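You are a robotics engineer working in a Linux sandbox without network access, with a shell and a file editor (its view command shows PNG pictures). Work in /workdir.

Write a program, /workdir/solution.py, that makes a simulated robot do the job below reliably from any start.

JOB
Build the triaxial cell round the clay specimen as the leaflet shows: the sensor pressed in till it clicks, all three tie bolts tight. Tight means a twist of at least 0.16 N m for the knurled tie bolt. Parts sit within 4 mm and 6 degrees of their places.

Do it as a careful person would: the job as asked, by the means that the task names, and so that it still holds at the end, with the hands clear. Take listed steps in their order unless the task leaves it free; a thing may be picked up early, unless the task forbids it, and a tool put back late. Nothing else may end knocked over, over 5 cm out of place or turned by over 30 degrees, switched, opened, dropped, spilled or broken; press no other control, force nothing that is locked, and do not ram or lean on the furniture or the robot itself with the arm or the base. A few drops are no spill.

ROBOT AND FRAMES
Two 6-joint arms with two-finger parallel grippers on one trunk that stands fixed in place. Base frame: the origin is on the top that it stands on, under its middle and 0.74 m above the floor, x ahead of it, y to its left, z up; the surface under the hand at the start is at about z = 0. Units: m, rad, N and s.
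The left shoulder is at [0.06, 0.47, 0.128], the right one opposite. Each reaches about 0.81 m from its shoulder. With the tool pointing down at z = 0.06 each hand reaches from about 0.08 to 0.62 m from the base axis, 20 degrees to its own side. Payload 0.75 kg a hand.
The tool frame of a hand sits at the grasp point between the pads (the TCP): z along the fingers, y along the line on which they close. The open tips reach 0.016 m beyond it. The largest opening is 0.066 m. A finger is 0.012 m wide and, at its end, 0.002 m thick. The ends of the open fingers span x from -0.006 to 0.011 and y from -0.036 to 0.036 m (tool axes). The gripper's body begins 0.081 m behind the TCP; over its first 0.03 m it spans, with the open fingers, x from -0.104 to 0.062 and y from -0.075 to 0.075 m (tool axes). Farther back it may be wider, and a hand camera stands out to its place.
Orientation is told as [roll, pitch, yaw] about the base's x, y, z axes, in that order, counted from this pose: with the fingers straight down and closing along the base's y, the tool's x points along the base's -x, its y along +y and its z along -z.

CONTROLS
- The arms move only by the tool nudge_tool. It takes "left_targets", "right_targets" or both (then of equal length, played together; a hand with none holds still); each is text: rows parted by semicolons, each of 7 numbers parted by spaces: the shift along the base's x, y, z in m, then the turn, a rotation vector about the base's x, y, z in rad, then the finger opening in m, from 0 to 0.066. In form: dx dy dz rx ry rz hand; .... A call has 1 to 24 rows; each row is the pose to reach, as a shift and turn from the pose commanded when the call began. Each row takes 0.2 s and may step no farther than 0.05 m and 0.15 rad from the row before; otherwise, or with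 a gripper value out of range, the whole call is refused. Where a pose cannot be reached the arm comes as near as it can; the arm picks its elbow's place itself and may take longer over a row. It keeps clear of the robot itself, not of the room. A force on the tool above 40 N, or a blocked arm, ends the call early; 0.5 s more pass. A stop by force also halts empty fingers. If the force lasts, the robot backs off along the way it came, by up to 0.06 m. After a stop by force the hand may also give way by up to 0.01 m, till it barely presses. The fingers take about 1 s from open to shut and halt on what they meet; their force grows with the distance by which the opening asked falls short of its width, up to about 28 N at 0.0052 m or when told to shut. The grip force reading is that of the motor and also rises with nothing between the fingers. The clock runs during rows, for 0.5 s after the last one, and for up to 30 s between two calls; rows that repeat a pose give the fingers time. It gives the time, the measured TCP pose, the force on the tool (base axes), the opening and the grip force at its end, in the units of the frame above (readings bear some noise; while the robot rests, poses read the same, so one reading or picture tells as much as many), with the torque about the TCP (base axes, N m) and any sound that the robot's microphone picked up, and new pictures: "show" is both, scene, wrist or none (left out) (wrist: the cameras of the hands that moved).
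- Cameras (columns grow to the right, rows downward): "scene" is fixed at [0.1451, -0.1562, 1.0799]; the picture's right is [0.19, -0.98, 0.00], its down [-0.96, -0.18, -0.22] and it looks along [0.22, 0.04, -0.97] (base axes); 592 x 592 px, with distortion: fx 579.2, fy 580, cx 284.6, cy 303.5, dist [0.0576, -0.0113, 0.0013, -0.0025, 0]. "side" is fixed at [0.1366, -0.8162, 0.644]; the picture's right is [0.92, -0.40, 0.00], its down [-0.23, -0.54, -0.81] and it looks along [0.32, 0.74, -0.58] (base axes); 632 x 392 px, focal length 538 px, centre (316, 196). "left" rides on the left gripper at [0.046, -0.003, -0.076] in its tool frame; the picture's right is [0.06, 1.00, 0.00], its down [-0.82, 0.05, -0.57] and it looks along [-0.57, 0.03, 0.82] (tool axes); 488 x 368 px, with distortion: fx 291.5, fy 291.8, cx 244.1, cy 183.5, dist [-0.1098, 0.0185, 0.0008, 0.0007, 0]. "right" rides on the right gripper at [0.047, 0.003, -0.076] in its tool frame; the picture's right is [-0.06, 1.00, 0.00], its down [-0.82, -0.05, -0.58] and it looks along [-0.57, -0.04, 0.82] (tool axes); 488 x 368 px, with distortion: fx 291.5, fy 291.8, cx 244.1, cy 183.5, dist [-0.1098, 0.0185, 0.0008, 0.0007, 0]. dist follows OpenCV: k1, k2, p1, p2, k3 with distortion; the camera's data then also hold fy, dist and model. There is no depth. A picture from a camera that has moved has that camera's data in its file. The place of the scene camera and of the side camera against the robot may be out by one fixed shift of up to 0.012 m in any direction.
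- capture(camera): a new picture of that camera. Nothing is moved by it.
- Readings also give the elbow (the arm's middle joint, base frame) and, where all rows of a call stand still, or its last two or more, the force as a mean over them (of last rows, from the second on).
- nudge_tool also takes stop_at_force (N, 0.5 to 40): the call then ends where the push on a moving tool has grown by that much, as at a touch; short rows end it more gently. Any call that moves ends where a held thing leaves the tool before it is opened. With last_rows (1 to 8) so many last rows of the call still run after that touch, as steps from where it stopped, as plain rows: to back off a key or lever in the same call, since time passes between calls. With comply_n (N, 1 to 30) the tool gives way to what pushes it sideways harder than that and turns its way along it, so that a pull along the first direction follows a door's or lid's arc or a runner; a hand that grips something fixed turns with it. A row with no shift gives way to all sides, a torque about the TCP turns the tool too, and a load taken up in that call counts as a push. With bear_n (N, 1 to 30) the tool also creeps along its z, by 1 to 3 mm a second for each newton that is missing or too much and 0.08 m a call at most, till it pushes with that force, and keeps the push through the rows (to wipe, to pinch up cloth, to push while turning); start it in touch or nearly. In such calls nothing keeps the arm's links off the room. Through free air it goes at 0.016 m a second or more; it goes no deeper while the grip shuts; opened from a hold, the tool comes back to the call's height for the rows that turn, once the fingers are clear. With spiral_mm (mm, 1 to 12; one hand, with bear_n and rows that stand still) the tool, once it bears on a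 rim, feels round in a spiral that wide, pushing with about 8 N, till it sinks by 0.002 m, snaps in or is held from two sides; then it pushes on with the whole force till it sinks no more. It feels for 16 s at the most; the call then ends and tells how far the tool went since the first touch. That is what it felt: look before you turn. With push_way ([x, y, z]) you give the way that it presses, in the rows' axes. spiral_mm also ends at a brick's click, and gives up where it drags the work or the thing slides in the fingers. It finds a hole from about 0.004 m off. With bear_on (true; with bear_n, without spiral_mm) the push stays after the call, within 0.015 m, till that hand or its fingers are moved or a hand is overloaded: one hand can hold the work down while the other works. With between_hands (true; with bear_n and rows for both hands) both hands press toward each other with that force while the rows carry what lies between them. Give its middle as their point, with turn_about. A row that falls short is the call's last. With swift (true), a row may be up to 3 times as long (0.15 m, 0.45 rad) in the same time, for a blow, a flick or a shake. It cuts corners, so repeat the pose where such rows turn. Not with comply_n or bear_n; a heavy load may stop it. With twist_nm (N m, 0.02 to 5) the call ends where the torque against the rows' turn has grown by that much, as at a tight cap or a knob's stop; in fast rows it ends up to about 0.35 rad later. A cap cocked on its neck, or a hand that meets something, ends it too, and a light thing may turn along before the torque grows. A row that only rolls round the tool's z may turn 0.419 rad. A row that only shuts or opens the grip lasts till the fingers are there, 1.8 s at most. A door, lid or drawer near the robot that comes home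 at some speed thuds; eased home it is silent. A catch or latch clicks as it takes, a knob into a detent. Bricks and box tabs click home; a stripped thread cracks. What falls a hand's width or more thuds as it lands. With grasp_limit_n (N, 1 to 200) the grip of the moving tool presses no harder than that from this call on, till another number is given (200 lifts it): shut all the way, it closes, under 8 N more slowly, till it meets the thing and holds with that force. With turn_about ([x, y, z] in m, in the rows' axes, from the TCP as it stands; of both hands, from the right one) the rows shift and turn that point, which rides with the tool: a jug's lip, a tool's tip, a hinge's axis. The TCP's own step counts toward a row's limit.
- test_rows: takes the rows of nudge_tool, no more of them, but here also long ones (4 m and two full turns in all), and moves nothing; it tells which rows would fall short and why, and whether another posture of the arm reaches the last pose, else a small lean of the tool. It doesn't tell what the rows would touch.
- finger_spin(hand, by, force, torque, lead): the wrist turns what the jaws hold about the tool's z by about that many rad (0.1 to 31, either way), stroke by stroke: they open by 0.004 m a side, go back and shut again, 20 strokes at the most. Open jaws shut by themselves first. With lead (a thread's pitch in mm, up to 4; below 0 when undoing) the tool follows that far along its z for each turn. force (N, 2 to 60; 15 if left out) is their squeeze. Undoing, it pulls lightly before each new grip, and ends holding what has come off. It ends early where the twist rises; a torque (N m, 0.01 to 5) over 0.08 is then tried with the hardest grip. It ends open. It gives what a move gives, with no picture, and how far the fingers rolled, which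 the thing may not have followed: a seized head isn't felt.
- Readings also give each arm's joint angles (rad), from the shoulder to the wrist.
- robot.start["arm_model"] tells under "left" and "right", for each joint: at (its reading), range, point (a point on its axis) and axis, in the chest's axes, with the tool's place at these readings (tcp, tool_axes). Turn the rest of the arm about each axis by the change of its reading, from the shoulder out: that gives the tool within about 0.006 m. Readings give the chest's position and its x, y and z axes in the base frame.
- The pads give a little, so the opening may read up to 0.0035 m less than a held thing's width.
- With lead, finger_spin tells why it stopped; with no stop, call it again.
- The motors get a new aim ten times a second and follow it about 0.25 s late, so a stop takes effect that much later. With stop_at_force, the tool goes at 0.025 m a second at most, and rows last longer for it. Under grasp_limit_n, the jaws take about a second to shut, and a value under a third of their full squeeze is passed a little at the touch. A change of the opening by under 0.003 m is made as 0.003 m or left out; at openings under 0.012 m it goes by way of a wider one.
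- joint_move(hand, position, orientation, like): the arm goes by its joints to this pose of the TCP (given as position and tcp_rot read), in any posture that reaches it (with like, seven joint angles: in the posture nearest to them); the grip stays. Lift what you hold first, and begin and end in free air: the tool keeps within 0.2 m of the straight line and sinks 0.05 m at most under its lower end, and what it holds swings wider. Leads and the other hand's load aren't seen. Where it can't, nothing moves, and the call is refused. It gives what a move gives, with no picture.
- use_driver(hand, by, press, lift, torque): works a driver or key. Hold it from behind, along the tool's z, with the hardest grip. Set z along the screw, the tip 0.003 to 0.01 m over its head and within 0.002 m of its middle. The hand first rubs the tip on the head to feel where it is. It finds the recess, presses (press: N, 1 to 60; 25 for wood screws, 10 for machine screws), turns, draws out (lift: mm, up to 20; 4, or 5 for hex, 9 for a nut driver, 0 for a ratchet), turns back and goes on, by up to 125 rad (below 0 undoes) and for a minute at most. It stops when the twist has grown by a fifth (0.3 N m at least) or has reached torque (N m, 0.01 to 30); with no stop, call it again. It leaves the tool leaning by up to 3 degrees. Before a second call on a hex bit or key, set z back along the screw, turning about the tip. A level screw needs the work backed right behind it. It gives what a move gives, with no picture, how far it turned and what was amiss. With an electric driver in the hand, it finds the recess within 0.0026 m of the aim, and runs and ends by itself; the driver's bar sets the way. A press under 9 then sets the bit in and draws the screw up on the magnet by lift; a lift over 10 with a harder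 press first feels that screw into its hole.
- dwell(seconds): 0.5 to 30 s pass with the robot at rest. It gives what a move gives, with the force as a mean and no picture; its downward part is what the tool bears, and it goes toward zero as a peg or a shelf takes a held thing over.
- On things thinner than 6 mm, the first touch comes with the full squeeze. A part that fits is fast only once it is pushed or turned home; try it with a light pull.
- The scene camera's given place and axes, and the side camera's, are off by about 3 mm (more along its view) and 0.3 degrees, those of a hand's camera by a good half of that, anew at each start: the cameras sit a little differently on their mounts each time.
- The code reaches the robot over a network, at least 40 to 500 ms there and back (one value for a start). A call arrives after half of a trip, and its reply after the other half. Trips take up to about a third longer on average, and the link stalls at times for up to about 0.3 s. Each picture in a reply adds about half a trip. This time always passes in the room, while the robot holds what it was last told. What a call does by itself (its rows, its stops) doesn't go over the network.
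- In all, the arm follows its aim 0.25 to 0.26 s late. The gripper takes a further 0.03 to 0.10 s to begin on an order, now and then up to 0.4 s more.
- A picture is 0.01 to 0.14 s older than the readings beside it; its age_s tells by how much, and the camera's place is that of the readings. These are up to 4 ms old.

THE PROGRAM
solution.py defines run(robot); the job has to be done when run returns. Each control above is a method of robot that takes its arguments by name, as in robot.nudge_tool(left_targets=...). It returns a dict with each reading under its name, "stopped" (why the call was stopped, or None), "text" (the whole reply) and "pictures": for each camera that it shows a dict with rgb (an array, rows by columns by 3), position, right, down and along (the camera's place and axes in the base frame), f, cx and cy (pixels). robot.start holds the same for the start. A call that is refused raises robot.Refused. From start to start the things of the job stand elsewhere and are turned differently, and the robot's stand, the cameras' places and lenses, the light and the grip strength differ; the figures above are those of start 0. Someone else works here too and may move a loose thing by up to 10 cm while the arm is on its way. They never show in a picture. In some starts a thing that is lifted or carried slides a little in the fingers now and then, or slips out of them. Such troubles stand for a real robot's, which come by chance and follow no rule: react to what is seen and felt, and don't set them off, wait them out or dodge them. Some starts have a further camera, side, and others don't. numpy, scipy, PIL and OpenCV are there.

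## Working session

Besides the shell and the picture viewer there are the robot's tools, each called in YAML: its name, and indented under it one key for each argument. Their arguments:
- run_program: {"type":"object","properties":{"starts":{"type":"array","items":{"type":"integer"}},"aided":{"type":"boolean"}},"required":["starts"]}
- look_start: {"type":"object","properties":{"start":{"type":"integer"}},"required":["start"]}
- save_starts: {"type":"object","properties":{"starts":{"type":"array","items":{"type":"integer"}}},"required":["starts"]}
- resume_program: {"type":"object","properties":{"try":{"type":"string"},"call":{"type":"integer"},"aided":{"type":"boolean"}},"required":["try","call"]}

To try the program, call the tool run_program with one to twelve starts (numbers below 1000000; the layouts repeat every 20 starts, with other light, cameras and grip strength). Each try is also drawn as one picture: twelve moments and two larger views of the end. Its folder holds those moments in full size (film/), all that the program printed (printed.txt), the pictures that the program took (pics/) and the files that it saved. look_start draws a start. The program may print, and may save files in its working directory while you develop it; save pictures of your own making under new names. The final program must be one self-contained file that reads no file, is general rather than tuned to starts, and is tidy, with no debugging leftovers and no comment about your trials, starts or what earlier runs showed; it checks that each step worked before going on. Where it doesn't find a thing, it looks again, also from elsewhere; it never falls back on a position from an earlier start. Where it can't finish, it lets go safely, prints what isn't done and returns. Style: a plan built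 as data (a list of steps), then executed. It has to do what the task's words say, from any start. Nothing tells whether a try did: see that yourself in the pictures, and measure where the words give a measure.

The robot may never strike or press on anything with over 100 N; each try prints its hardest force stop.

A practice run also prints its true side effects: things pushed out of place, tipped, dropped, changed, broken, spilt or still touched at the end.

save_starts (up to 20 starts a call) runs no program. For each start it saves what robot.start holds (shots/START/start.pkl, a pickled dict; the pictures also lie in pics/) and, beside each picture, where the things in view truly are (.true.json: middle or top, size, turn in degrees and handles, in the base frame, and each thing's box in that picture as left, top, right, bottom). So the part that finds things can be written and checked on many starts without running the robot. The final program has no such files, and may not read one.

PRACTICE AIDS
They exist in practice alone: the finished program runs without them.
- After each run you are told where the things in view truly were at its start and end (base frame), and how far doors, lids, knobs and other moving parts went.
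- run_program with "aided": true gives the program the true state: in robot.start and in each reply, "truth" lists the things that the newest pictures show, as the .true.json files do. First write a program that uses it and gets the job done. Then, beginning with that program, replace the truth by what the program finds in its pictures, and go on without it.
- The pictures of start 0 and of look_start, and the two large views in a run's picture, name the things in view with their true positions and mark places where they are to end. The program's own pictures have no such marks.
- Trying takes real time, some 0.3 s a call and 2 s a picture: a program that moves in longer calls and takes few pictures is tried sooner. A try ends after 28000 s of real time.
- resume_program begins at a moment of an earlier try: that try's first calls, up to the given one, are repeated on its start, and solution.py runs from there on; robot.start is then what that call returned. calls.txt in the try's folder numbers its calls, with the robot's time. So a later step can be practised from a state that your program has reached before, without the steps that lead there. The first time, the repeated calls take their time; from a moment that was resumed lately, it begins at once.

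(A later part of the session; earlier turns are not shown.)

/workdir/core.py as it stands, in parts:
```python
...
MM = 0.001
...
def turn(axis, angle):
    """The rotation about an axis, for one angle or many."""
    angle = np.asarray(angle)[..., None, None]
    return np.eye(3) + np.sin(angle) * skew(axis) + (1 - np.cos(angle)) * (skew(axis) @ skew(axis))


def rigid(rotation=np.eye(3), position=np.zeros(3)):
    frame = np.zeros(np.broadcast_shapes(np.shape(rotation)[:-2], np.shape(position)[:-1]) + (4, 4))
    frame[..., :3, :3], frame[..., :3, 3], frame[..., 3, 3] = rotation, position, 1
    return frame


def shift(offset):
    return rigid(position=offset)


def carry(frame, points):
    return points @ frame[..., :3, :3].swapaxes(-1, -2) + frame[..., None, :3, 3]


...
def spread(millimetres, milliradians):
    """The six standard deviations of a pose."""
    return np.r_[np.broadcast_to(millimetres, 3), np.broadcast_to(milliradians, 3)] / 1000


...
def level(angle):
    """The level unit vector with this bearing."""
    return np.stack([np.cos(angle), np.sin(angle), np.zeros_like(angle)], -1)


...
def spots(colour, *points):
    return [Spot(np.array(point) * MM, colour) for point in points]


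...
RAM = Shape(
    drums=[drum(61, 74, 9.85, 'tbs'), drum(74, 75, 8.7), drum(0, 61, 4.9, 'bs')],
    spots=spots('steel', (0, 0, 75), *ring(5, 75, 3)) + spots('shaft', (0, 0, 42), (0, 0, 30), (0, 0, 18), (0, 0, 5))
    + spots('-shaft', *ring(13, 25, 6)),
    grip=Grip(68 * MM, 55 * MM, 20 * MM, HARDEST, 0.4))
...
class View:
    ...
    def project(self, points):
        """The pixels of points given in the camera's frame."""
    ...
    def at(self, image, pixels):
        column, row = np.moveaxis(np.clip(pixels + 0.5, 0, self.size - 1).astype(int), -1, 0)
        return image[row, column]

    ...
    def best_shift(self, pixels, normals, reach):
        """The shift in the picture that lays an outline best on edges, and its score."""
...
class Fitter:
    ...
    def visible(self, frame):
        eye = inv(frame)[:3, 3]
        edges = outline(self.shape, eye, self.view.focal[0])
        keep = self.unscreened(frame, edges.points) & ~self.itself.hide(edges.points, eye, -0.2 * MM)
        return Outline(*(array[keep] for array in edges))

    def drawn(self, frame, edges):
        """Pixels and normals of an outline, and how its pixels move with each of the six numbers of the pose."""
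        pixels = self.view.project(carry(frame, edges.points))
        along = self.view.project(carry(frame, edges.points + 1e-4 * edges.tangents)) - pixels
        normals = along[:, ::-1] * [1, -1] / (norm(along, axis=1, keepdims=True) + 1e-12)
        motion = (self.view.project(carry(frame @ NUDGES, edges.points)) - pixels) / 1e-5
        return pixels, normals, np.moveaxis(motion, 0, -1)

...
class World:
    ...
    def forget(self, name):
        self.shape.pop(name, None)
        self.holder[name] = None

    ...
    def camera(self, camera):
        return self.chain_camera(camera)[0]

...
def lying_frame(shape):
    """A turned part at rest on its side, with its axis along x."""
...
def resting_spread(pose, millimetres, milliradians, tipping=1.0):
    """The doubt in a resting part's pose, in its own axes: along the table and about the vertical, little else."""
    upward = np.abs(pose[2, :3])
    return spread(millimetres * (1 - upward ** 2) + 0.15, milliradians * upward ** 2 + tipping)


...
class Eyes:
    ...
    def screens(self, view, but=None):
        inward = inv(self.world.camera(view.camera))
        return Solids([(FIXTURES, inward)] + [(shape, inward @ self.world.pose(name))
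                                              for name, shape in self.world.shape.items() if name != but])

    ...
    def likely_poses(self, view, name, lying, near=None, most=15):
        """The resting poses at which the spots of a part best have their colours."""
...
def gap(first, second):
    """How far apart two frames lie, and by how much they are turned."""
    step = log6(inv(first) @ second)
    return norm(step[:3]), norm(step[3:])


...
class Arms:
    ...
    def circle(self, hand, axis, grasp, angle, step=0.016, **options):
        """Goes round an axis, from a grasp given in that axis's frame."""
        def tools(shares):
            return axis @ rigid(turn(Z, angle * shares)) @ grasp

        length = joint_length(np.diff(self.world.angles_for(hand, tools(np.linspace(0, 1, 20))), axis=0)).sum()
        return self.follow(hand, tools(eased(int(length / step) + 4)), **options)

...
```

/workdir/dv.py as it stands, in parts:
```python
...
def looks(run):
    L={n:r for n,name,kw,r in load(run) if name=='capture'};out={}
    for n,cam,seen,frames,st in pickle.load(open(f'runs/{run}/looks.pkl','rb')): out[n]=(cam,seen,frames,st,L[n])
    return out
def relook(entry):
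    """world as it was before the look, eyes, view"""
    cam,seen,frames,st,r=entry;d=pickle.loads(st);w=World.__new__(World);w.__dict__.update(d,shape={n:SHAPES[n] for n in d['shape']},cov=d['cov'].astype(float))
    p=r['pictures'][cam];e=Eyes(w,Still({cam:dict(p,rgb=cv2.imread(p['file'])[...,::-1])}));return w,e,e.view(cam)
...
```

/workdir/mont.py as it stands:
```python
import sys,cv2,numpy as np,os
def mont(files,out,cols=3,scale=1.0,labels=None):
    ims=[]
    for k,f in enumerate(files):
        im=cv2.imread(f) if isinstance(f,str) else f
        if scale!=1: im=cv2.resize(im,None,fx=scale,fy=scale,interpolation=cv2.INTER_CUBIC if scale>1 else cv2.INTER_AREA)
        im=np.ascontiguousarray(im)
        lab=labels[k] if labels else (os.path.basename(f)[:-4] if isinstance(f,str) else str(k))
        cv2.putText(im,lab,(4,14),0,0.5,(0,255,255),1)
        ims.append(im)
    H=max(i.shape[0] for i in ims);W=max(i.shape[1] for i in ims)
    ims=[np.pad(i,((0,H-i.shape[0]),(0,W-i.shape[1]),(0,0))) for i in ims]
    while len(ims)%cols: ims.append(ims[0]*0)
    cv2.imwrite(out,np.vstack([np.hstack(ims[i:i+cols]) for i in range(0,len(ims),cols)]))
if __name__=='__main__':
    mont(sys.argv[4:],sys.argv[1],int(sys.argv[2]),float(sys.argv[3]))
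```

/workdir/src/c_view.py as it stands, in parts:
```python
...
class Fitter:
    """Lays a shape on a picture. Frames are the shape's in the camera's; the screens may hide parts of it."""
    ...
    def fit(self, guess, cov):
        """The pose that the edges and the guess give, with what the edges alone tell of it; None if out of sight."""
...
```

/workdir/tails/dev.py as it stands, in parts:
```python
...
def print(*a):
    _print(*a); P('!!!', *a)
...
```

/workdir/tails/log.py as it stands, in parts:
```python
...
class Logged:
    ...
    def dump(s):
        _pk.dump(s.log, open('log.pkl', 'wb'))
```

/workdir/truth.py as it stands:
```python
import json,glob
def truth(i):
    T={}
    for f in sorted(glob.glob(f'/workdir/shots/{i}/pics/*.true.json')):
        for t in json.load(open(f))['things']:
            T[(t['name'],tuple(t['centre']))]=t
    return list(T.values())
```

View /workdir/v/a.png

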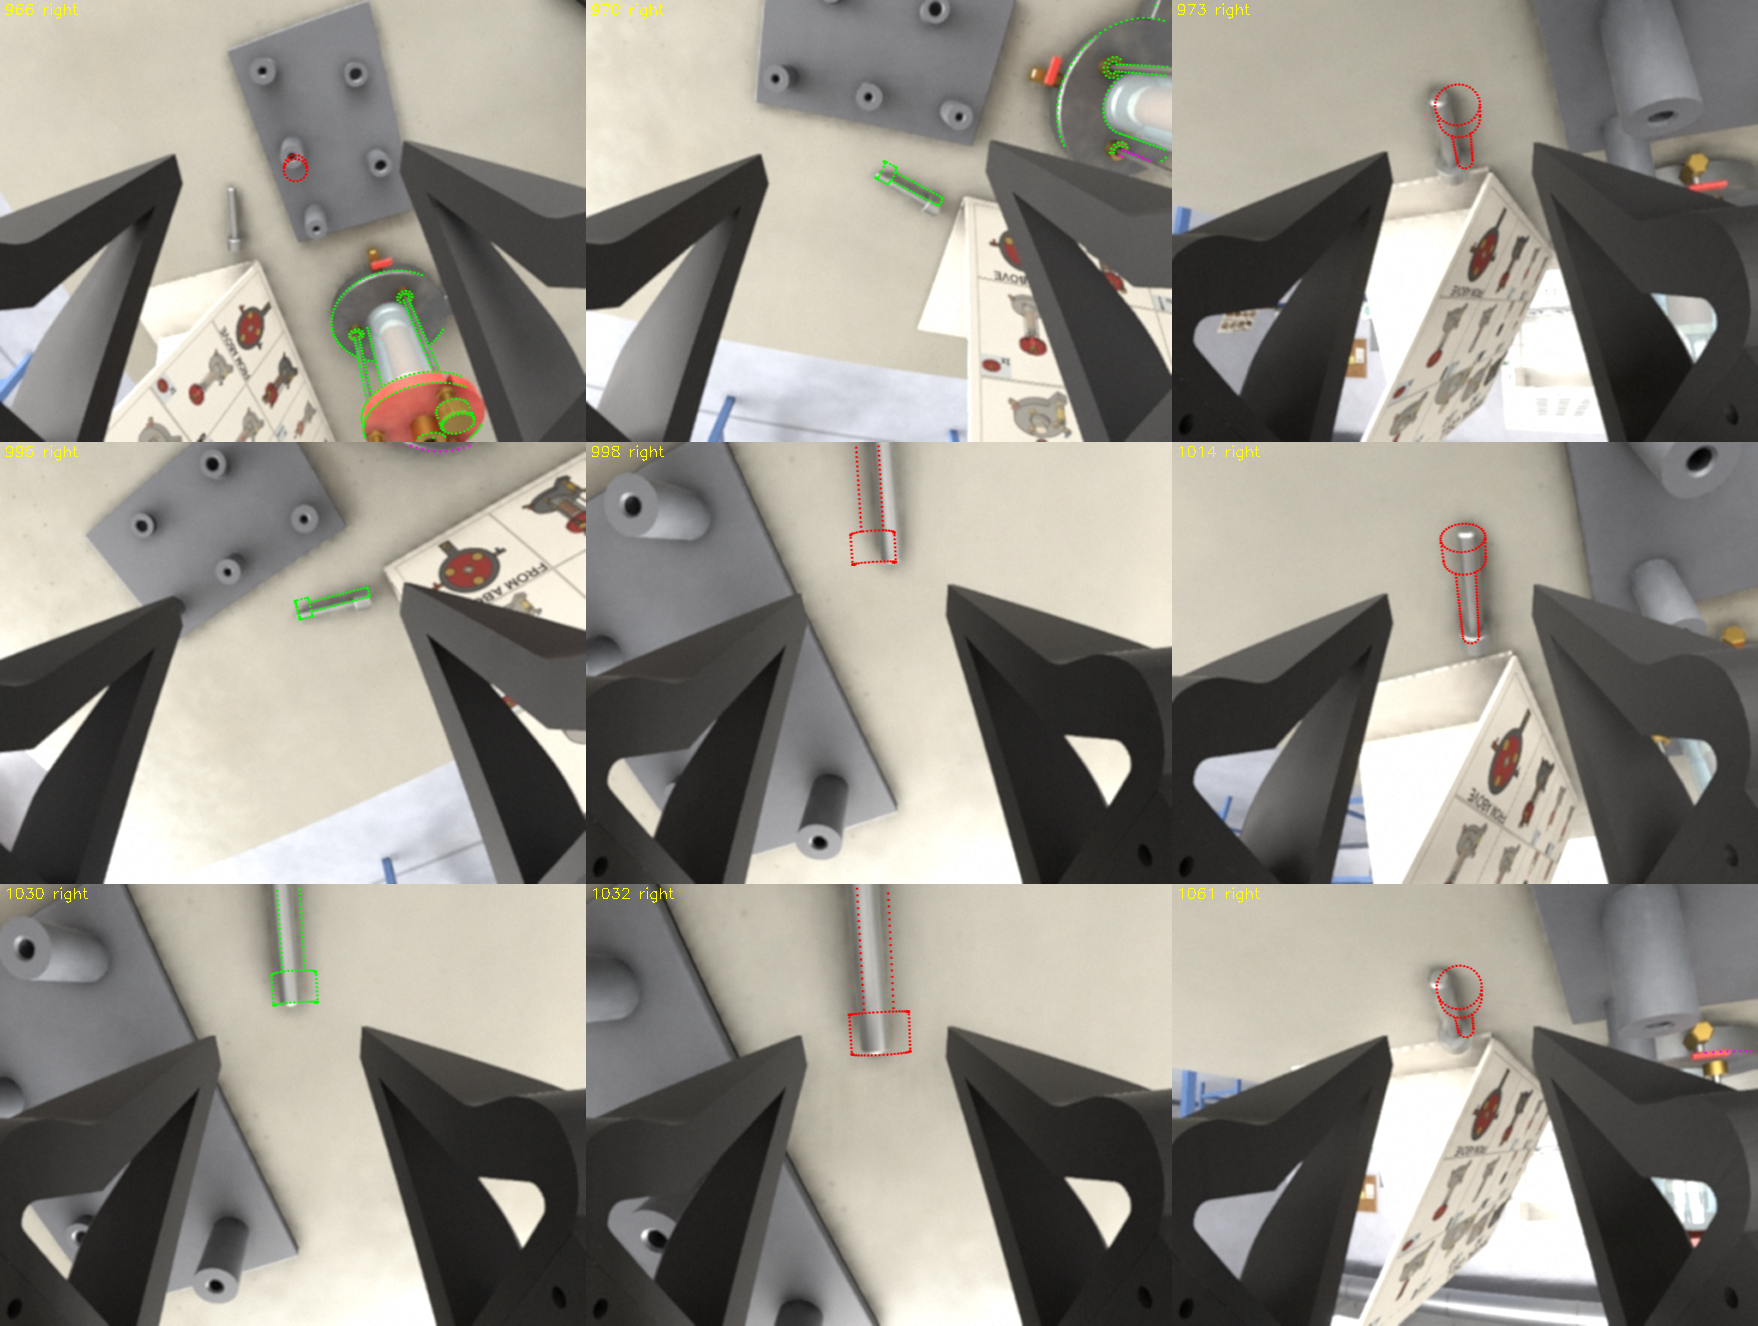

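```bash
cd /workdir; sed -n 1,90p src/c_view.py; cat > t26.py <<'EOF'
from dv import *
K=looks('028_start409')
def lying(shape,tip,head):
    return rigid(turn(Z,head),np.r_[tip,0])@shift(-lying_frame(shape)[:3,3]*(X+Y))@lying_frame(shape)
h=np.arctan2(73,14)
T=lying(RAM,(0.5235,-0.318),h);F=lying(RAM,(0.537,-0.243),h+np.pi)
for n in (962,964,966,968,970,973,978,980,982,984,993,995,998,1014,1030,1032,1061):
    w,e,v=relook(K[n]);w.forget('ram');out=[]
    for P in (T,F):
        eye=w.camera(v.camera);doubt=resting_spread(P,3,50)+spread(3*eye[2,3],3)
        f=Fitter(v,RAM,e.screens(v,'ram')).fit(inv(eye)@P,np.diag(doubt**2))
        out.append('none' if not f else 's%.2f c%.2f n%d'%(f.support,f.colour,f.count))
    L=e.likely_poses(v,'ram',True,np.array([.519,-.29,0]))
    print(n,v.camera,out,[(round(l,2),int(gap(p,T)[0]*1000),round(gap(rigid(p[:3,:3]),rigid(T[:3,:3]))[1],1)) for l,p in L if norm((p-T)[:3,3])<0.02 or norm((p-F)[:3,3])<0.02][:5])
EOF
python3 t26.py
```

```text
# ---------------------------------------------------------------- pictures

# Mean and spread of log(red / green), log(blue / green) and log(green), all against the table's.
COLOURS = {
    'red': ((0.65, -0.03, -0.52), (0.16, 0.10, 0.35)),
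    'clay': ((0.38, -0.31, -0.50), (0.09, 0.12, 0.40)),
    'brass': ((0.16, -0.48, -0.18), (0.08, 0.18, 0.40)),
    'yellow': ((0.10, -0.85, 0.15), (0.09, 0.30, 0.26)),
    'stone': ((0.01, -0.02, 0.30), (0.04, 0.06, 0.11)),
    'black': ((-0.01, 0.06, -0.92), (0.06, 0.09, 0.28)),
    'iron': ((-0.03, 0.08, -0.42), (0.045, 0.06, 0.24)),
    'steel': ((-0.02, 0.06, -0.06), (0.035, 0.035, 0.30)),
    'shaft': ((-0.01, 0.0, -0.50), (0.045, 0.06, 0.20)),
    'glass': ((-0.09, 0.06, -0.05), (0.05, 0.04, 0.20)),
    'paper': ((0.01, 0.0, 0.18), (0.04, 0.05, 0.14)),
}
TO_RATIOS, WHITE = np.array([[1, -1, 0], [0, -1, 1], [0, 1, 0]], np.float32), np.log(255 + 4)
TO_CONTRAST = np.array([[1 / 3, 1 / 3, 1 / 3], [1.22, -1.22, 0], [0.71, 0.71, -1.41]], np.float32)
DIRECTIONS = 8
Outline = namedtuple('Outline', 'points tangents outward')


def outline(shape, eye, focal):
    """Points on the edges of a shape as seen from the eye, about three pixels apart."""
    def count(length, at, least, most):
        return int(np.clip(length * focal / norm(eye - at) / 3, least, most))

    pieces = []
    for x, y, low, high, radius, edges in shape.drums:
        axis = np.array([x, y, 0])
        facing, distance = bearing(eye - axis), norm((eye - axis)[:2])
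        for letter, height in (('t', high), ('b', low)):
            if letter in edges:
                out = ring(1, 0, count(2 * np.pi * radius, axis + height * Z, 10, 90), facing + 0.05)
                pieces.append((axis + height * Z + radius * out, np.cross(Z, out), out))
        if 's' in edges and distance > 1.3 * radius:
            number = count((high - low) * distance / norm(eye - axis - high * Z), axis + high * Z, 2, 30)
            heights = low + (high - low) * (np.arange(number) + 0.7) / (number + 0.4)
            for side in (-1, 1):
                out = np.tile(level(facing + side * np.arccos(radius / distance)), (number, 1))
                pieces.append((axis + heights[:, None] * Z + radius * out, np.tile(Z, (number, 1)), out))
    for start, end in shape.lines:
        number = count(norm(end - start), start, 2, 25)
        points = start + (np.arange(number)[:, None] + 1) / (number + 1) * (end - start)
        pieces.append((points, np.tile((end - start) / norm(end - start), (number, 1)), 0 * points))
    return Outline(*map(np.vstack, zip(*pieces)))


class View:
    """One picture: its lens, its edges and colours, and where the robot is in the way."""

    def __init__(self, camera, picture):
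        self.camera, self.rgb = camera, np.array(picture['rgb'], np.uint8)
        self.focal = np.array([picture['f'], picture.get('fy', picture['f'])])
        self.centre = np.array([picture['cx'], picture['cy']])
        self.distortion = picture.get('dist', np.zeros(5))
        self.contrast = cv2.GaussianBlur(np.float32(self.rgb), (0, 0), 0.6) @ TO_CONTRAST.T
        self.size = np.array(self.rgb.shape[1::-1])
        self.open_depth = np.pad(np.full(self.size[::-1] - 6, 9, np.float32), 3)
        self.table, self.angles, self.seen = np.zeros(3), None, {}

    def project(self, points):
        """The pixels of points given in the camera's frame."""
        depth = np.maximum(points[..., 2], 1e-3)
        x, y = np.clip(points[..., 0] / depth, -2, 2), np.clip(points[..., 1] / depth, -2, 2)
        k1, k2, p1, p2, k3 = self.distortion
        square = x * x + y * y
        scale = 1 + square * (k1 + square * (k2 + square * k3))
        return np.stack([x * scale + 2 * p1 * x * y + p2 * (square + 2 * x * x),
                         y * scale + 2 * p2 * x * y + p1 * (square + 2 * y * y)], -1) * self.focal + self.centre

    def at(self, image, pixels):
        column, row = np.moveaxis(np.clip(pixels + 0.5, 0, self.size - 1).astype(int), -1, 0)
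        return image[row, column]

    def block_out(self, centres, radii, margin):
        """Marks what a group of balls, given in the camera's frame, hides."""
        points = (centres[:, None] + radii[:, None, None] * ring(1, 0, 8)).reshape(-1, 3)
        points = points[np.abs(points[:, :2]).max(1) < 2 * (points[:, 2] - 0.004)]
        if len(points) > 2:
            mask = np.zeros(self.open_depth.shape, np.uint8)
            hull = cv2.convexHull(self.project(points).round().astype(np.int32))
            cv2.polylines(cv2.fillConvexPoly(mask, hull, 1), [hull], True, 1, 2 * margin + 1)
            np.minimum(self.open_depth, points[:, 2].min() - radii.max(), out=self.open_depth, where=mask > 0)

    def shows(self, points):
        return (points[..., 2] > 0.03) & (points[..., 2] < self.at(self.open_depth, self.project(points)))

962 scene ['s0.59 c0.51 n29', 's0.60 c0.83 n43'] []
964 right ['s0.67 c0.58 n70', 's0.50 c0.75 n64'] [(np.float64(0.75), 86, np.float64(3.1)), (np.float64(0.67), 6, np.float64(0.2))]
966 right ['s0.63 c0.55 n59', 's0.61 c0.68 n56'] [(np.float64(0.67), 16, np.float64(2.6))]
968 right ['s0.82 c0.92 n28', 's0.60 c0.66 n42'] [(np.float64(0.68), 79, np.float64(3.0))]
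970 right ['s0.62 c0.53 n68', 's0.60 c0.72 n62'] [(np.float64(0.73), 86, np.float64(3.1)), (np.float64(0.68), 19, np.float64(2.6))]
973 right ['s0.66 c0.59 n85', 's0.42 c0.41 n90'] [(np.float64(0.76), 16, np.float64(0.3)), (np.float64(0.74), 8, np.float64(0.2)), (np.float64(0.73), 82, np.float64(3.1)), (np.float64(0.7), 19, np.float64(0.2)), (np.float64(0.68), 70, np.float64(3.1))]
978 right ['s0.74 c0.60 n65', 's0.53 c0.75 n59'] [(np.float64(0.76), 13, np.float64(0.3)), (np.float64(0.76), 86, np.float64(3.1))]
980 right ['s0.50 c0.43 n66', 's0.63 c0.72 n59'] [(np.float64(0.64), 19, np.float64(2.6))]
982 right ['s0.68 c0.57 n69', 's0.42 c0.84 n69'] [(np.float64(0.75), 88, np.float64(3.1)), (np.float64(0.69), 8, np.float64(0.2)), (np.float64(0.66), 16, np.float64(2.6))]
984 right ['s0.63 c0.58 n68', 's0.53 c0.74 n62'] [(np.float64(0.73), 88, np.float64(3.1)), (np.float64(0.67), 76, np.float64(3.1))]
993 right ['s0.53 c0.37 n64', 's0.58 c0.66 n59'] []
995 right ['s0.65 c0.61 n69', 's0.59 c0.75 n68'] [(np.float64(0.72), 91, np.float64(3.1)), (np.float64(0.72), 18, np.float64(0.3)), (np.float64(0.69), 79, np.float64(3.1))]
998 right ['s0.76 c0.41 n59', 's0.45 c0.42 n95'] []
1014 right ['s0.37 c0.53 n108', 's0.46 c0.67 n124'] [(np.float64(0.62), 18, np.float64(1.9)), (np.float64(0.61), 15, np.float64(1.6)), (np.float64(0.61), 18, np.float64(1.2))]
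1030 right ['s0.76 c0.46 n59', 's0.50 c0.42 n94'] []
1032 right ['s0.71 c0.27 n65', 's0.25 c0.40 n115'] []
1061 right ['s0.58 c0.32 n81', 's0.34 c0.11 n71'] []
```

```bash
cd /workdir; cat > t27.py <<'EOF'
from dv import *
K=looks('028_start409')
def lying(shape,tip,head):
    return rigid(turn(Z,head),np.r_[tip,0])@shift(-lying_frame(shape)[:3,3]*(X+Y))@lying_frame(shape)
h=np.arctan2(73,14)
T=lying(RAM,(0.5235,-0.318),h)
ims=[];ns=(962,964,966,968,970,973,978,980,982,995,1014,1061)
for n in ns:
    w,e,v=relook(K[n]);w.forget('ram');P=T
    eye=w.camera(v.camera);doubt=resting_spread(P,3,50)+spread(3*eye[2,3],3)
    ft=Fitter(v,RAM,e.screens(v,'ram'));f=ft.fit(inv(eye)@P,np.diag(doubt**2))
    sc=4;im=cv2.resize(v.rgb[...,::-1],None,fx=sc,fy=sc,interpolation=cv2.INTER_CUBIC)
    for u in v.project(carry(f.frame,ft.visible(f.frame).points)): cv2.circle(im,tuple(np.round(((u+.5)*sc-.5)*16).astype(int)),14,(0,255,0),-1,cv2.LINE_AA,4)
    u=v.project(carry(f.frame,np.array([[0,0,.038]])))[0];ims.append(cv2.getRectSubPix(im,(420,420),tuple(map(float,(u+.5)*sc-.5))))
    print(n,[tuple(np.round(v.at(v.colours,v.project(carry(f.frame,s.point)[0]))-v.table,2).tolist()) for s in RAM.spots[:8:1] if s.point[0]==0])
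mont(ims,'v/a.png',4,1,[str(n) for n in ns])
EOF
python3 t27.py
```

```text
962 [(0.009999999776482582, -0.009999999776482582, -0.3199999928474426), (0.009999999776482582, 0.009999999776482582, -0.38999998569488525), (-0.009999999776482582, 0.0, -0.36000001430511475), (0.0, 0.009999999776482582, -0.3499999940395355), (0.009999999776482582, 0.019999999552965164, -0.20999999344348907)]
964 [(0.009999999776482582, -0.009999999776482582, -0.3400000035762787), (-0.009999999776482582, -0.009999999776482582, -0.44999998807907104), (0.009999999776482582, -0.009999999776482582, -0.4699999988079071), (0.009999999776482582, -0.009999999776482582, -0.4399999976158142), (0.0, -0.009999999776482582, -0.25999999046325684)]
966 [(0.009999999776482582, -0.019999999552965164, -0.36000001430511475), (0.009999999776482582, -0.009999999776482582, -0.41999998688697815), (0.0, -0.019999999552965164, -0.4699999988079071), (0.009999999776482582, -0.0, -0.4300000071525574), (0.009999999776482582, 0.009999999776482582, -0.18000000715255737)]
968 [(-0.009999999776482582, 0.05000000074505806, -0.6800000071525574), (0.009999999776482582, -0.009999999776482582, -0.5699999928474426), (-0.0, -0.009999999776482582, -0.6399999856948853), (0.009999999776482582, -0.009999999776482582, -0.5299999713897705), (0.0, -0.009999999776482582, -0.41999998688697815)]
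970 [(0.019999999552965164, -0.029999999329447746, -0.28999999165534973), (0.009999999776482582, -0.009999999776482582, -0.4300000071525574), (0.0, -0.009999999776482582, -0.4399999976158142), (0.009999999776482582, -0.0, -0.4399999976158142), (0.0, -0.009999999776482582, -0.25999999046325684)]
973 [(-0.029999999329447746, 0.05999999865889549, 0.019999999552965164), (-0.009999999776482582, 0.029999999329447746, -0.05000000074505806), (-0.009999999776482582, 0.03999999910593033, -0.11999999731779099), (-0.009999999776482582, 0.029999999329447746, -0.07000000029802322), (-0.019999999552965164, 0.019999999552965164, 0.009999999776482582)]
978 [(0.009999999776482582, -0.009999999776482582, -0.38999998569488525), (0.0, -0.009999999776482582, -0.5), (-0.009999999776482582, -0.009999999776482582, -0.5600000023841858), (0.0, 0.0, -0.5099999904632568), (-0.0, -0.0, -0.28999999165534973)]
980 [(0.0, -0.009999999776482582, -0.2800000011920929), (-0.0, -0.0, -0.33000001311302185), (-0.0, 0.009999999776482582, -0.3799999952316284), (-0.009999999776482582, 0.03999999910593033, -0.23000000417232513), (-0.019999999552965164, 0.05999999865889549, 0.07999999821186066)]
982 [(-0.009999999776482582, -0.019999999552965164, -0.47999998927116394), (-0.0, -0.009999999776482582, -0.49000000953674316), (0.0, -0.0, -0.47999998927116394), (0.009999999776482582, -0.009999999776482582, -0.3799999952316284), (-0.0, 0.0, -0.2199999988079071)]
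995 [(-0.0, -0.009999999776482582, -0.3700000047683716), (0.009999999776482582, -0.009999999776482582, -0.5600000023841858), (-0.009999999776482582, -0.009999999776482582, -0.49000000953674316), (0.0, -0.009999999776482582, -0.47999998927116394), (0.0, -0.0, -0.3700000047683716)]
1014 [(0.009999999776482582, -0.0, -0.27000001072883606), (0.019999999552965164, -0.019999999552965164, -0.4399999976158142), (0.019999999552965164, 0.019999999552965164, -0.38999998569488525), (0.009999999776482582, 0.019999999552965164, -0.30000001192092896), (-0.019999999552965164, 0.05999999865889549, 0.09000000357627869)]
1061 [(-0.019999999552965164, 0.019999999552965164, 0.2199999988079071), (-0.0, -0.009999999776482582, 0.10000000149011612), (-0.009999999776482582, 0.0, 0.03999999910593033), (-0.009999999776482582, -0.0, 0.07000000029802322), (-0.019999999552965164, -0.009999999776482582, 0.1599999964237213)]
```

View /workdir/v/a.png

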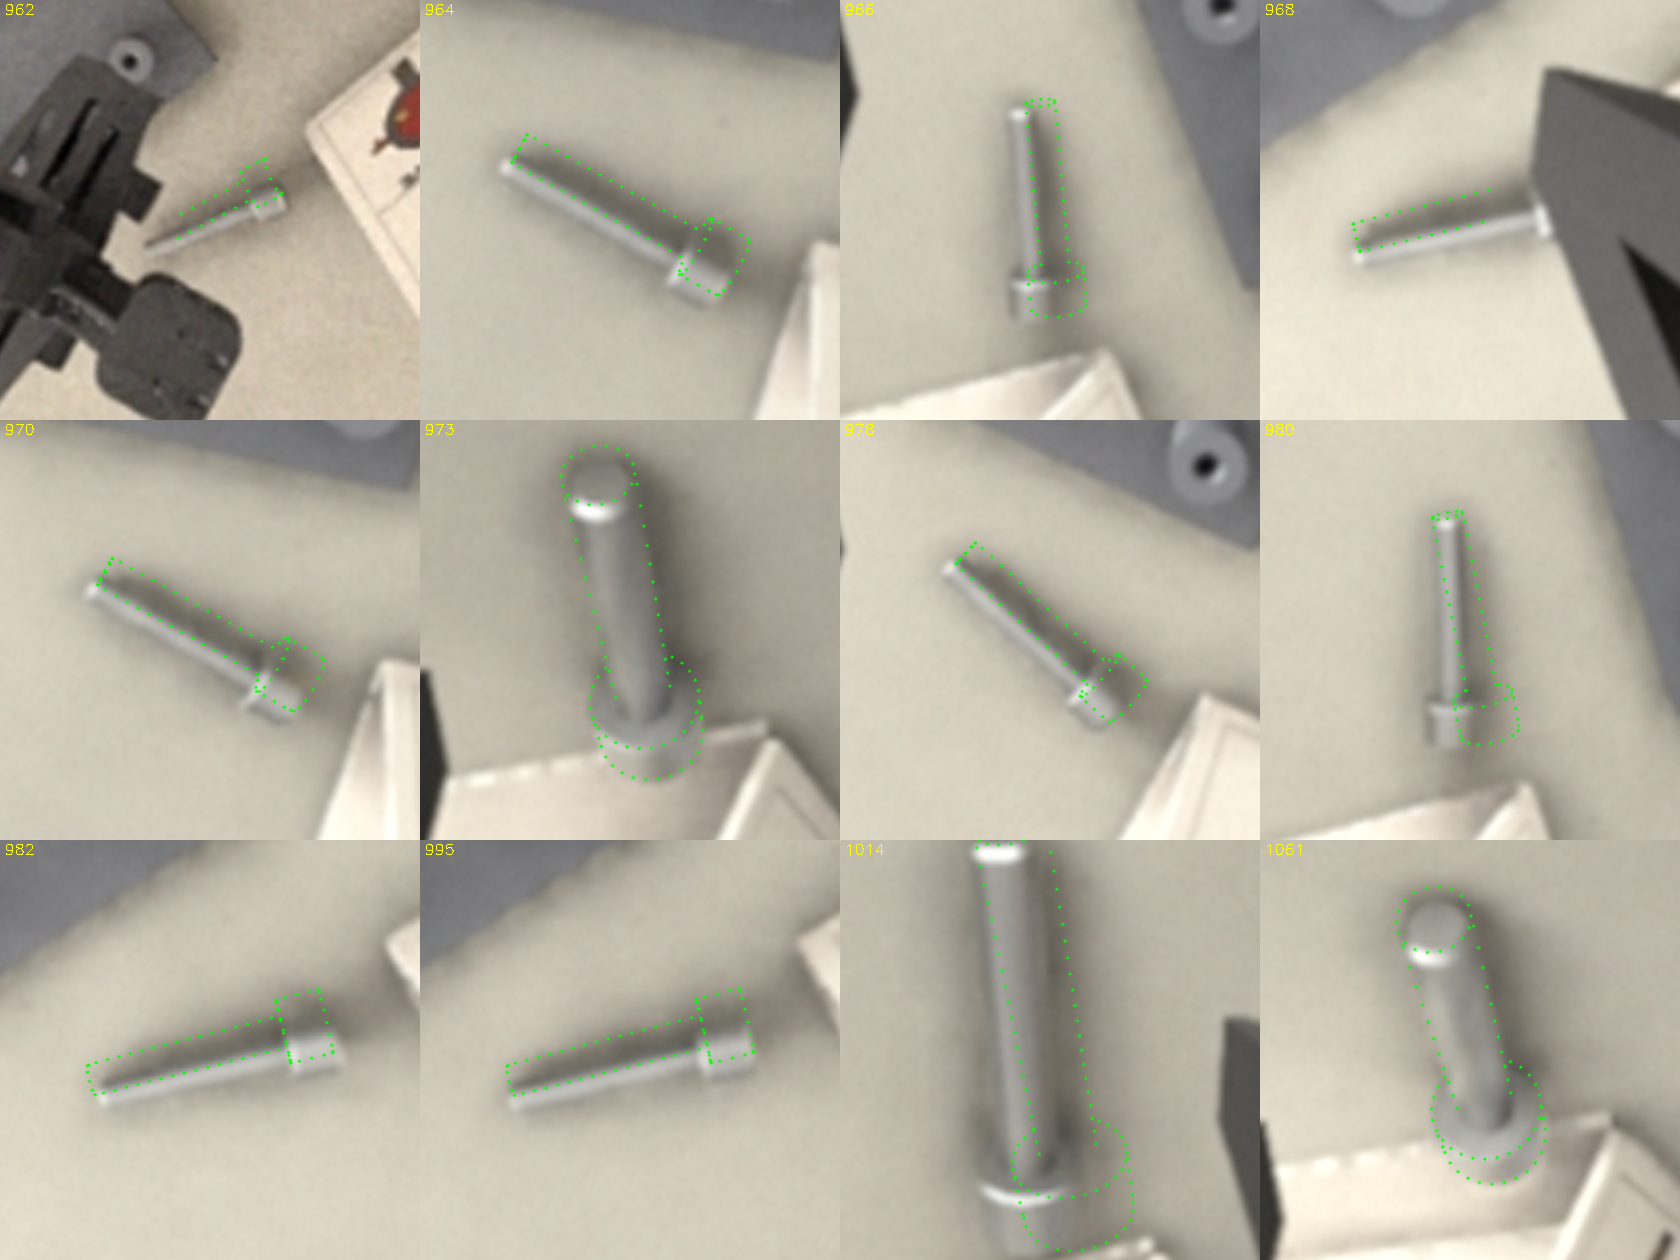

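```bash
cd /workdir; grep -l "find again ram" runs/*/dev.txt; grep -A1 -h "FOUND ram" runs/0[12]*/dev.txt | grep FOUND | sort | uniq -c | head -30; cat > t28.py <<'EOF'
from dv import *
np.set_printoptions(precision=2)
K=looks('028_start409')
def lying(shape,tip,head):
    return rigid(turn(Z,head),np.r_[tip,0])@shift(-lying_frame(shape)[:3,3]*(X+Y))@lying_frame(shape)
h=np.arctan2(73,14)
best=[]
V=[relook(K[n]) for n in (964,966,970,973,978,980,982,995,998,1014,1030,1032,1061)]
for w,e,v in V: w.forget('ram')
def score(P):
    s=0
    for w,e,v in V:
        fr=inv(w.camera(v.camera))@P;ft=Fitter(v,RAM,e.screens(v,'ram'));ed=ft.visible(fr)
        if len(ed.points)>14: s+=v.best_shift(*ft.drawn(fr,ed)[:2],1)[0]
    return s/len(V)
for dx in np.arange(-3,12,1.5):
  for dy in np.arange(-4,5,2):
    for dh in (-0.1,-0.05,0,0.05,0.1,0.15):
        mid=np.array([.530+dx*MM,-.281+dy*MM]);tip=mid-0.0375*level(np.array(h+dh))[:2]
        best.append((score(lying(RAM,tip,h+dh)),dx,dy,dh,tip))
best.sort(key=lambda b:-b[0])
for b in best[:8]: print(b)
T=lying(RAM,best[0][4],h+best[0][3]);pickle.dump(T,open('v/T409.pkl','wb'))
ims=[]
for w,e,v in V[:12]:
    eye=w.camera(v.camera);doubt=resting_spread(T,1.5,20)+spread(3*eye[2,3],3)
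    ft=Fitter(v,RAM,e.screens(v,'ram'));f=ft.fit(inv(eye)@T,np.diag(doubt**2))
    sc=4;im=cv2.resize(v.rgb[...,::-1],None,fx=sc,fy=sc,interpolation=cv2.INTER_CUBIC)
    for u in v.project(carry(f.frame,ft.visible(f.frame).points)): cv2.circle(im,tuple(np.round(((u+.5)*sc-.5)*16).astype(int)),14,(0,255,0),-1,cv2.LINE_AA,4)
    u=v.project(carry(f.frame,np.array([[0,0,.038]])))[0];ims.append(cv2.getRectSubPix(im,(420,420),tuple(map(float,(u+.5)*sc-.5))))
    print('s%.2f c%.2f n%d'%(f.support,f.colour,f.count),*[v.at(v.colours,v.project(carry(f.frame,np.array([[0,0,z*MM]]))[0]))-v.table for z in (68,50,30,8)])
mont(ims,'v/a.png',4,1)
EOF
python3 t28.py
```

```text
runs/025_start209/dev.txt
runs/027_start316/dev.txt
runs/028_start409/dev.txt
      1      FOUND ram [ 517.5 -281.     0. ] lean 0
      1      FOUND ram [ 518.3 -157.9    0.1] lean 0
      1      FOUND ram [ 535.9 -241.1    4.9] lean 85
      1      FOUND ram [ 536.1 -241.5    4.9] lean 85
      1      FOUND ram [ 537.8 -242.1    5. ] lean 85
      1      FOUND ram [ 538.6 -244.1    5. ] lean 85
      1      FOUND ram [ 545.6 -244.4    5.1] lean 85
      1      FOUND ram [ 546.2 -244.6    5.2] lean 85
(np.float64(0.4703564292263441), np.float64(0.0), np.int64(4), -0.1, array([ 0.52, -0.31]))
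(np.float64(0.4674365481347368), np.float64(-1.5), np.int64(4), -0.05, array([ 0.52, -0.31]))
(np.float64(0.4608414706614601), np.float64(-1.5), np.int64(2), -0.05, array([ 0.52, -0.32]))
(np.float64(0.459853599199717), np.float64(0.0), np.int64(2), -0.1, array([ 0.52, -0.31]))
(np.float64(0.45944436240855246), np.float64(-1.5), np.int64(2), -0.1, array([ 0.52, -0.31]))
(np.float64(0.45825078382593454), np.float64(-3.0), np.int64(4), 0, array([ 0.52, -0.31]))
(np.float64(0.454551561331227), np.float64(-1.5), np.int64(4), 0, array([ 0.52, -0.31]))
(np.float64(0.4539463268703867), np.float64(-3.0), np.int64(2), 0, array([ 0.52, -0.32]))
s0.67 c0.58 n70 [ 0.01 -0.01 -0.46] [-0.01 -0.02 -0.48] [ 0.01 -0.01 -0.47] [ 0.   -0.01 -0.35]
s0.66 c0.56 n59 [ 0.01  0.01 -0.39] [ 0.01 -0.   -0.43] [ 0.   -0.02 -0.47] [ 0.01  0.   -0.22]
s0.66 c0.53 n68 [ 0.02 -0.05 -0.4 ] [ 0.   -0.01 -0.48] [ 0.   -0.01 -0.44] [ 0.   -0.01 -0.36]
s0.64 c0.55 n84 [-0.03  0.05 -0.13] [-0.02  0.05 -0.03] [-0.01  0.04 -0.09] [-0.01  0.04 -0.04]
s0.74 c0.60 n65 [ 0.   -0.   -0.47] [ 0.   -0.01 -0.53] [-0.01 -0.01 -0.56] [ 0.   -0.01 -0.34]
s0.70 c0.50 n64 [-0.01  0.04 -0.08] [-0.02  0.04 -0.13] [-0.02  0.04 -0.2 ] [-0.01  0.05 -0.13]
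s0.68 c0.57 n69 [-0.01  0.01 -0.48] [ 0.01 -0.01 -0.55] [ 0.   -0.   -0.48] [ 0.01 -0.   -0.26]
s0.67 c0.62 n69 [-0.01  0.01 -0.45] [-0.01 -0.01 -0.55] [-0.01 -0.01 -0.49] [ 0.  -0.  -0.4]
s0.76 c0.65 n59 [ 0.02 -0.   -0.6 ] [ 0.01  0.01 -0.36] [ 0.    0.02 -0.24] [-0.01  0.03 -0.21]
s0.37 c0.57 n106 [-0.02  0.04  0.07] [-0.02  0.03 -0.18] [-0.02  0.03 -0.18] [-0.02  0.05 -0.09]
s0.78 c0.70 n59 [ 0.   -0.02 -0.6 ] [-0.01  0.02 -0.4 ] [-0.01  0.03 -0.33] [-0.02  0.03 -0.35]
s0.72 c0.60 n64 [-0.01 -0.   -0.56] [-0.01  0.04 -0.27] [-0.02  0.04 -0.23] [-0.03  0.05 -0.31]
```

View /workdir/v/a.png

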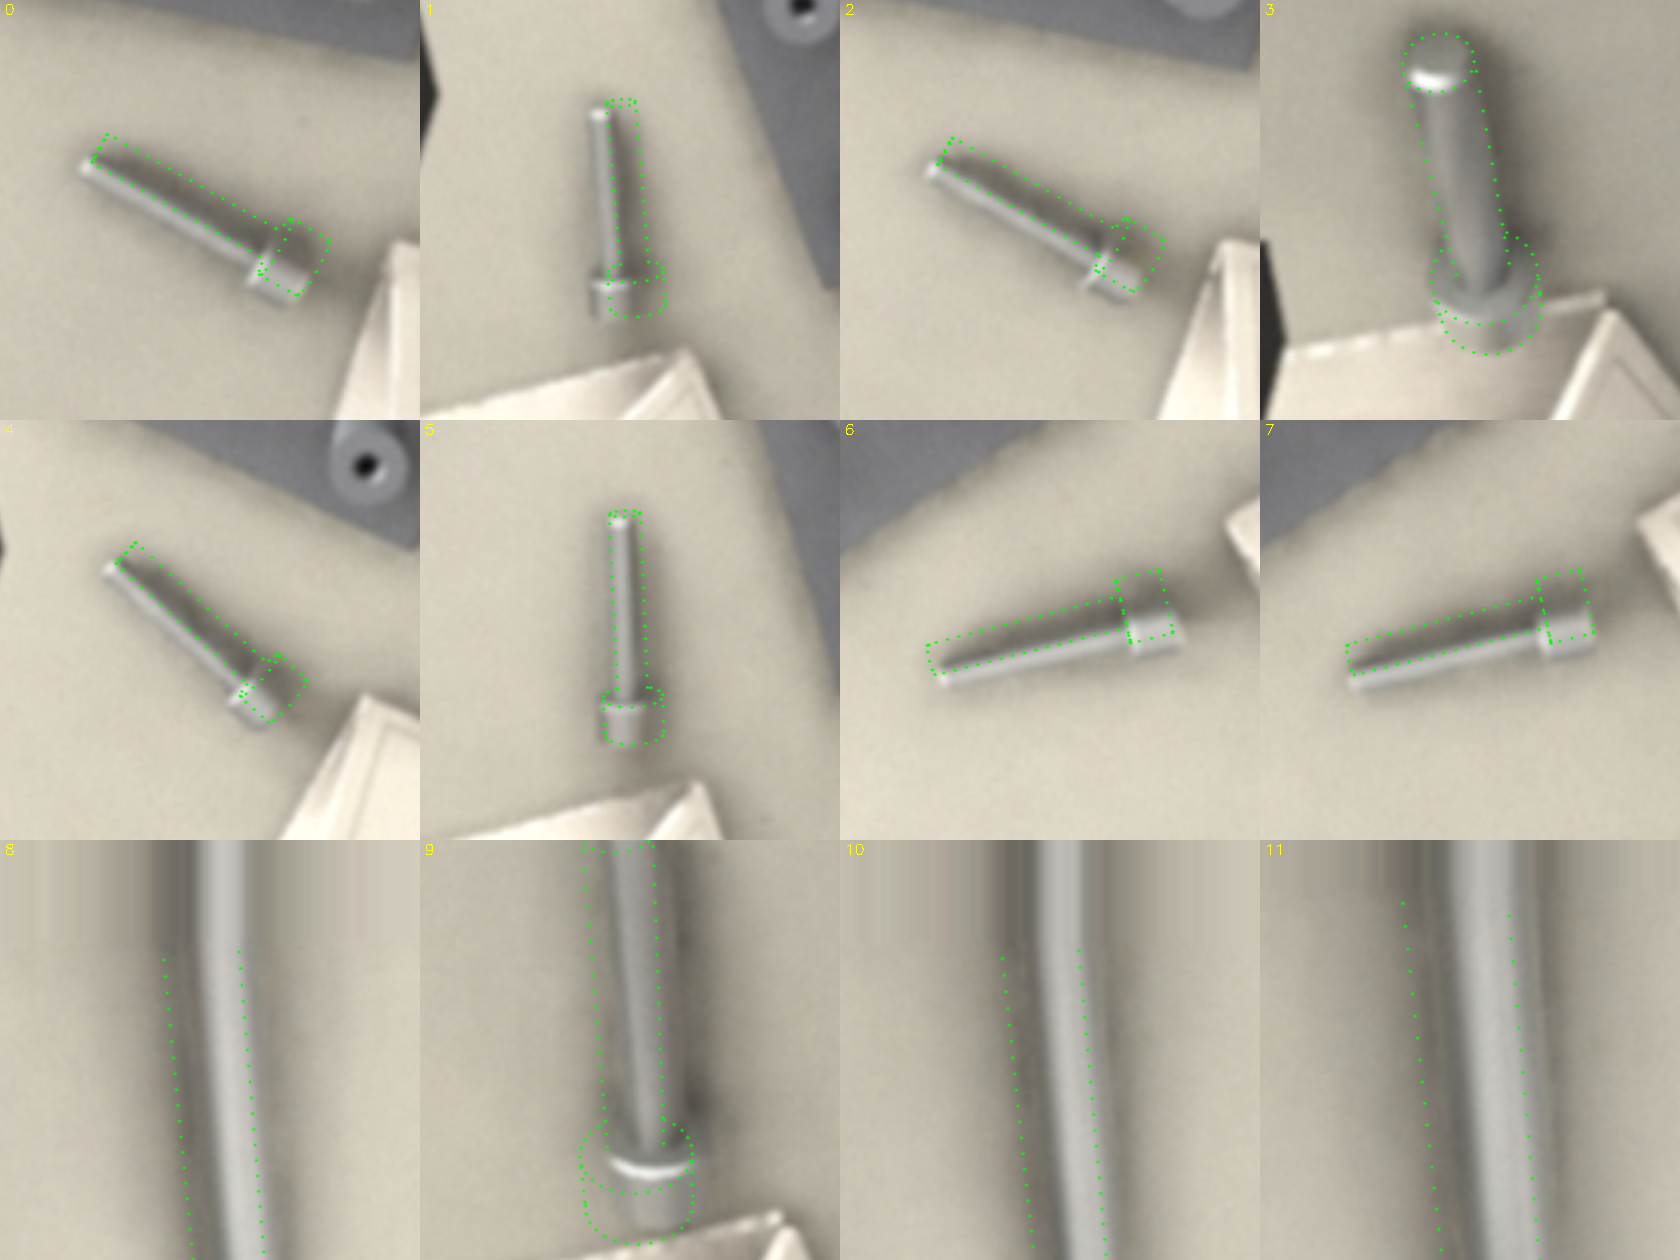

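```bash
cd /workdir; for f in runs/0[12]*/dev.txt; do if grep -q "left the tool\|has left the hand" $f; then echo "== $f $(grep -c 'GAVE UP' $f)"; grep -A40 "left the tool" $f | grep "left the tool\|FOUND\|^!!! [a-z ]*[a-z0-9]*:" | cut -c1-120 | sed 's/(right hand): the held thing.*//; s/(left hand): the held thing.*//' | head -4; fi; done 2>/dev/null | head -150; ls runs | wc -l
```

```text
== runs/017_start18/dev.txt 0
  255 move l 5 rows t=494 miss [-0.4 -1.   1.5] stopped in row 7 
== runs/021_start18/dev.txt 0
  62 move r 5 rows t=185 miss [-0.4  0.1  0.9] stopped in row 8 
  602 move r 5 rows t=1374 miss [ 0.7 -0.1 -3.2] stopped in row 6 
== runs/021_start8/dev.txt 0
  428 move r 60 rows t=892 miss [ -1.  -12.9   6.7] stopped in row 5 
   STROKE 8 4.95 stopped in row 5 
== runs/022_start100/dev.txt 1
  943 move r 58 rows t=2370 miss [-6.  18.6  5.4] tz -0.01 stopped in row 5 
!!! tighten bolt 1: the bolt 1 is lost from sight
     FOUND base [ 481.2 -165.7   -0.1] lean 0
  1540 move r 57 rows t=4220 miss [-2.1 19.5  3.6] tz 0.01 stopped in row 5 
== runs/022_start111/dev.txt 1
  1282 move r 39 rows t=2958 miss [ 1.2 -5.8  0.9] tz -0.04 stopped in row 10 
!!! tighten bolt 2: the bolt 2 is lost from sight
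     FOUND base [303.5 -77.2  -0.3] lean 0
  1326 move r 38 rows t=3066 miss [-2.  11.9  4. ] tz -0.03 stopped in row 17 
== runs/022_start113/dev.txt 1
  1262 move r 68 rows t=3420 miss [12.5 -6.8  4.9] tz 0.09 stopped in row 20 
  1285 move r 67 rows t=3499 miss [-7.6 14.6  6.1] tz 0.00 stopped in row 14 
  1313 move r 67 rows t=3585 miss [2.6 7.4 4.8] tz 0.05 stopped in row 20 
  1343 move r 67 rows t=3673 miss [-7.9 14.6  5.8] tz -0.05 stopped in row 14 
== runs/023_start127/dev.txt 1
  332 move r 6 rows t=583 miss [-0.7 -0.4  1.6] tz -0.04 stopped in row 8 
!!! start bolt 2: the bolt 2 has left the hand
     FOUND bolt 2 [ 483.  -282.6    8.1] lean 1
  350 move r 6 rows t=614 miss [ 1.   0.5 -1.3] tz 0.10 stopped in row 7 
== runs/023_start128/dev.txt 1
  467 move r 4 rows t=689 miss [-20.1  11.5  18.1] stopped in row 4 
!!! start bolt 2: the right arm was stopped on its way: stopped in row 4 
     FOUND bolt 2 [308.4 -14.3  29.7] lean 0
!!! start bolt 2: the right arm was stopped on its way: stopped in row 16 (right hand): the force on the tool passed its
== runs/025_start206/dev.txt 0
  92 move r 5 rows t=229 miss [ 0.8 -1.9 -2.8] tz 0.00 stopped in row 8 
!!! press in sensor: the sensor has left the hand
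     FOUND sensor [ 131.3 -133.5   11.2] lean 90
== runs/025_start209/dev.txt 0
  945 move r 5 rows t=2309 miss [-1.4 -0.8  0.2] tz -0.01 stopped in row 7 
!!! fit ram: the ram has left the hand
     FOUND ram [ 517.5 -281.     0. ] lean 0
== runs/026_start302/dev.txt 0
  286 move l 5 rows t=589 miss [0.5 0.8 0.9] tz 0.17 stopped in row 8 
!!! fit head: the head has left the hand
     FOUND head [539.3 271.1  -0. ] lean 0
== runs/026_start303/dev.txt 0
  351 move r 5 rows t=686 miss [-0.9 -0.5 -1.8] tz 0.02 stopped in row 6 
!!! start bolt 1: the bolt 1 has left the hand
     FOUND bolt 1 [ 454.3 -254.9    8.5] lean 1
== runs/026_start314/dev.txt 0
  143 move l 15 rows t=392 miss [124.3  43.4  11.4] stopped in row 9 
!!! stack clay: the left arm was stopped on its way: stopped in row 9 
     FOUND clay [384.9  67.4  -0. ] lean 0
  371 move r 6 rows t=825 miss [  0.4   0.1 -10.6] tz 0.00 stopped in row 6 
== runs/027_start316/dev.txt 0
  890 move r 6 rows t=1903 miss [-1.5 -0.3 -0.8] tz -0.04 stopped in row 7 
!!! fit ram: the ram has left the hand
     FOUND ram [ 518.3 -157.9    0.1] lean 0
== runs/027_start318/dev.txt 0
  768 move r 14 rows t=1627 miss [-8.2 -5.   3.3] tz -0.01 stopped in row 16 
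!!! tighten bolt 3: the bolt 3 cannot be followed on its way down
!!! tighten bolt 3: the bolt 3 is not where it was
!!! tighten bolt 3: the bolt 3 is not where it was
== runs/027_start330/dev.txt 0
  352 move r 5 rows t=627 miss [-0.4 -1.   1.5] tz 0.02 stopped in row 7 
!!! start bolt 2: the bolt 2 has left the hand
     FOUND bolt 2 [ 478.  -386.4    8.4] lean 1
== runs/028_start406/dev.txt 0
  332 move r 6 rows t=685 miss [ 1.4  0.8 -1.4] tz -0.28 stopped in row 7 
!!! start bolt 1: the bolt 1 has left the hand
     FOUND bolt 1 [ 390.2 -240.1    8.1] lean 1
== runs/028_start409/dev.txt 1
  959 move r 5 rows t=1994 miss [-0.2 -0.3  1.7] tz -0.02 stopped in row 7 
!!! fit ram: the ram has left the hand
     FOUND ram [ 538.6 -244.1    5. ] lean 85
!!! fit ram: the ram is not where it was
== runs/028_start416/dev.txt 0
  230 move r 13 rows t=424 miss [-55.7  90.3 -22.3] stopped in row 6 
!!! fit tube: the right arm was stopped on its way: stopped in row 6 
     FOUND tube [315.6  43.7  -0. ] lean 0
109
```

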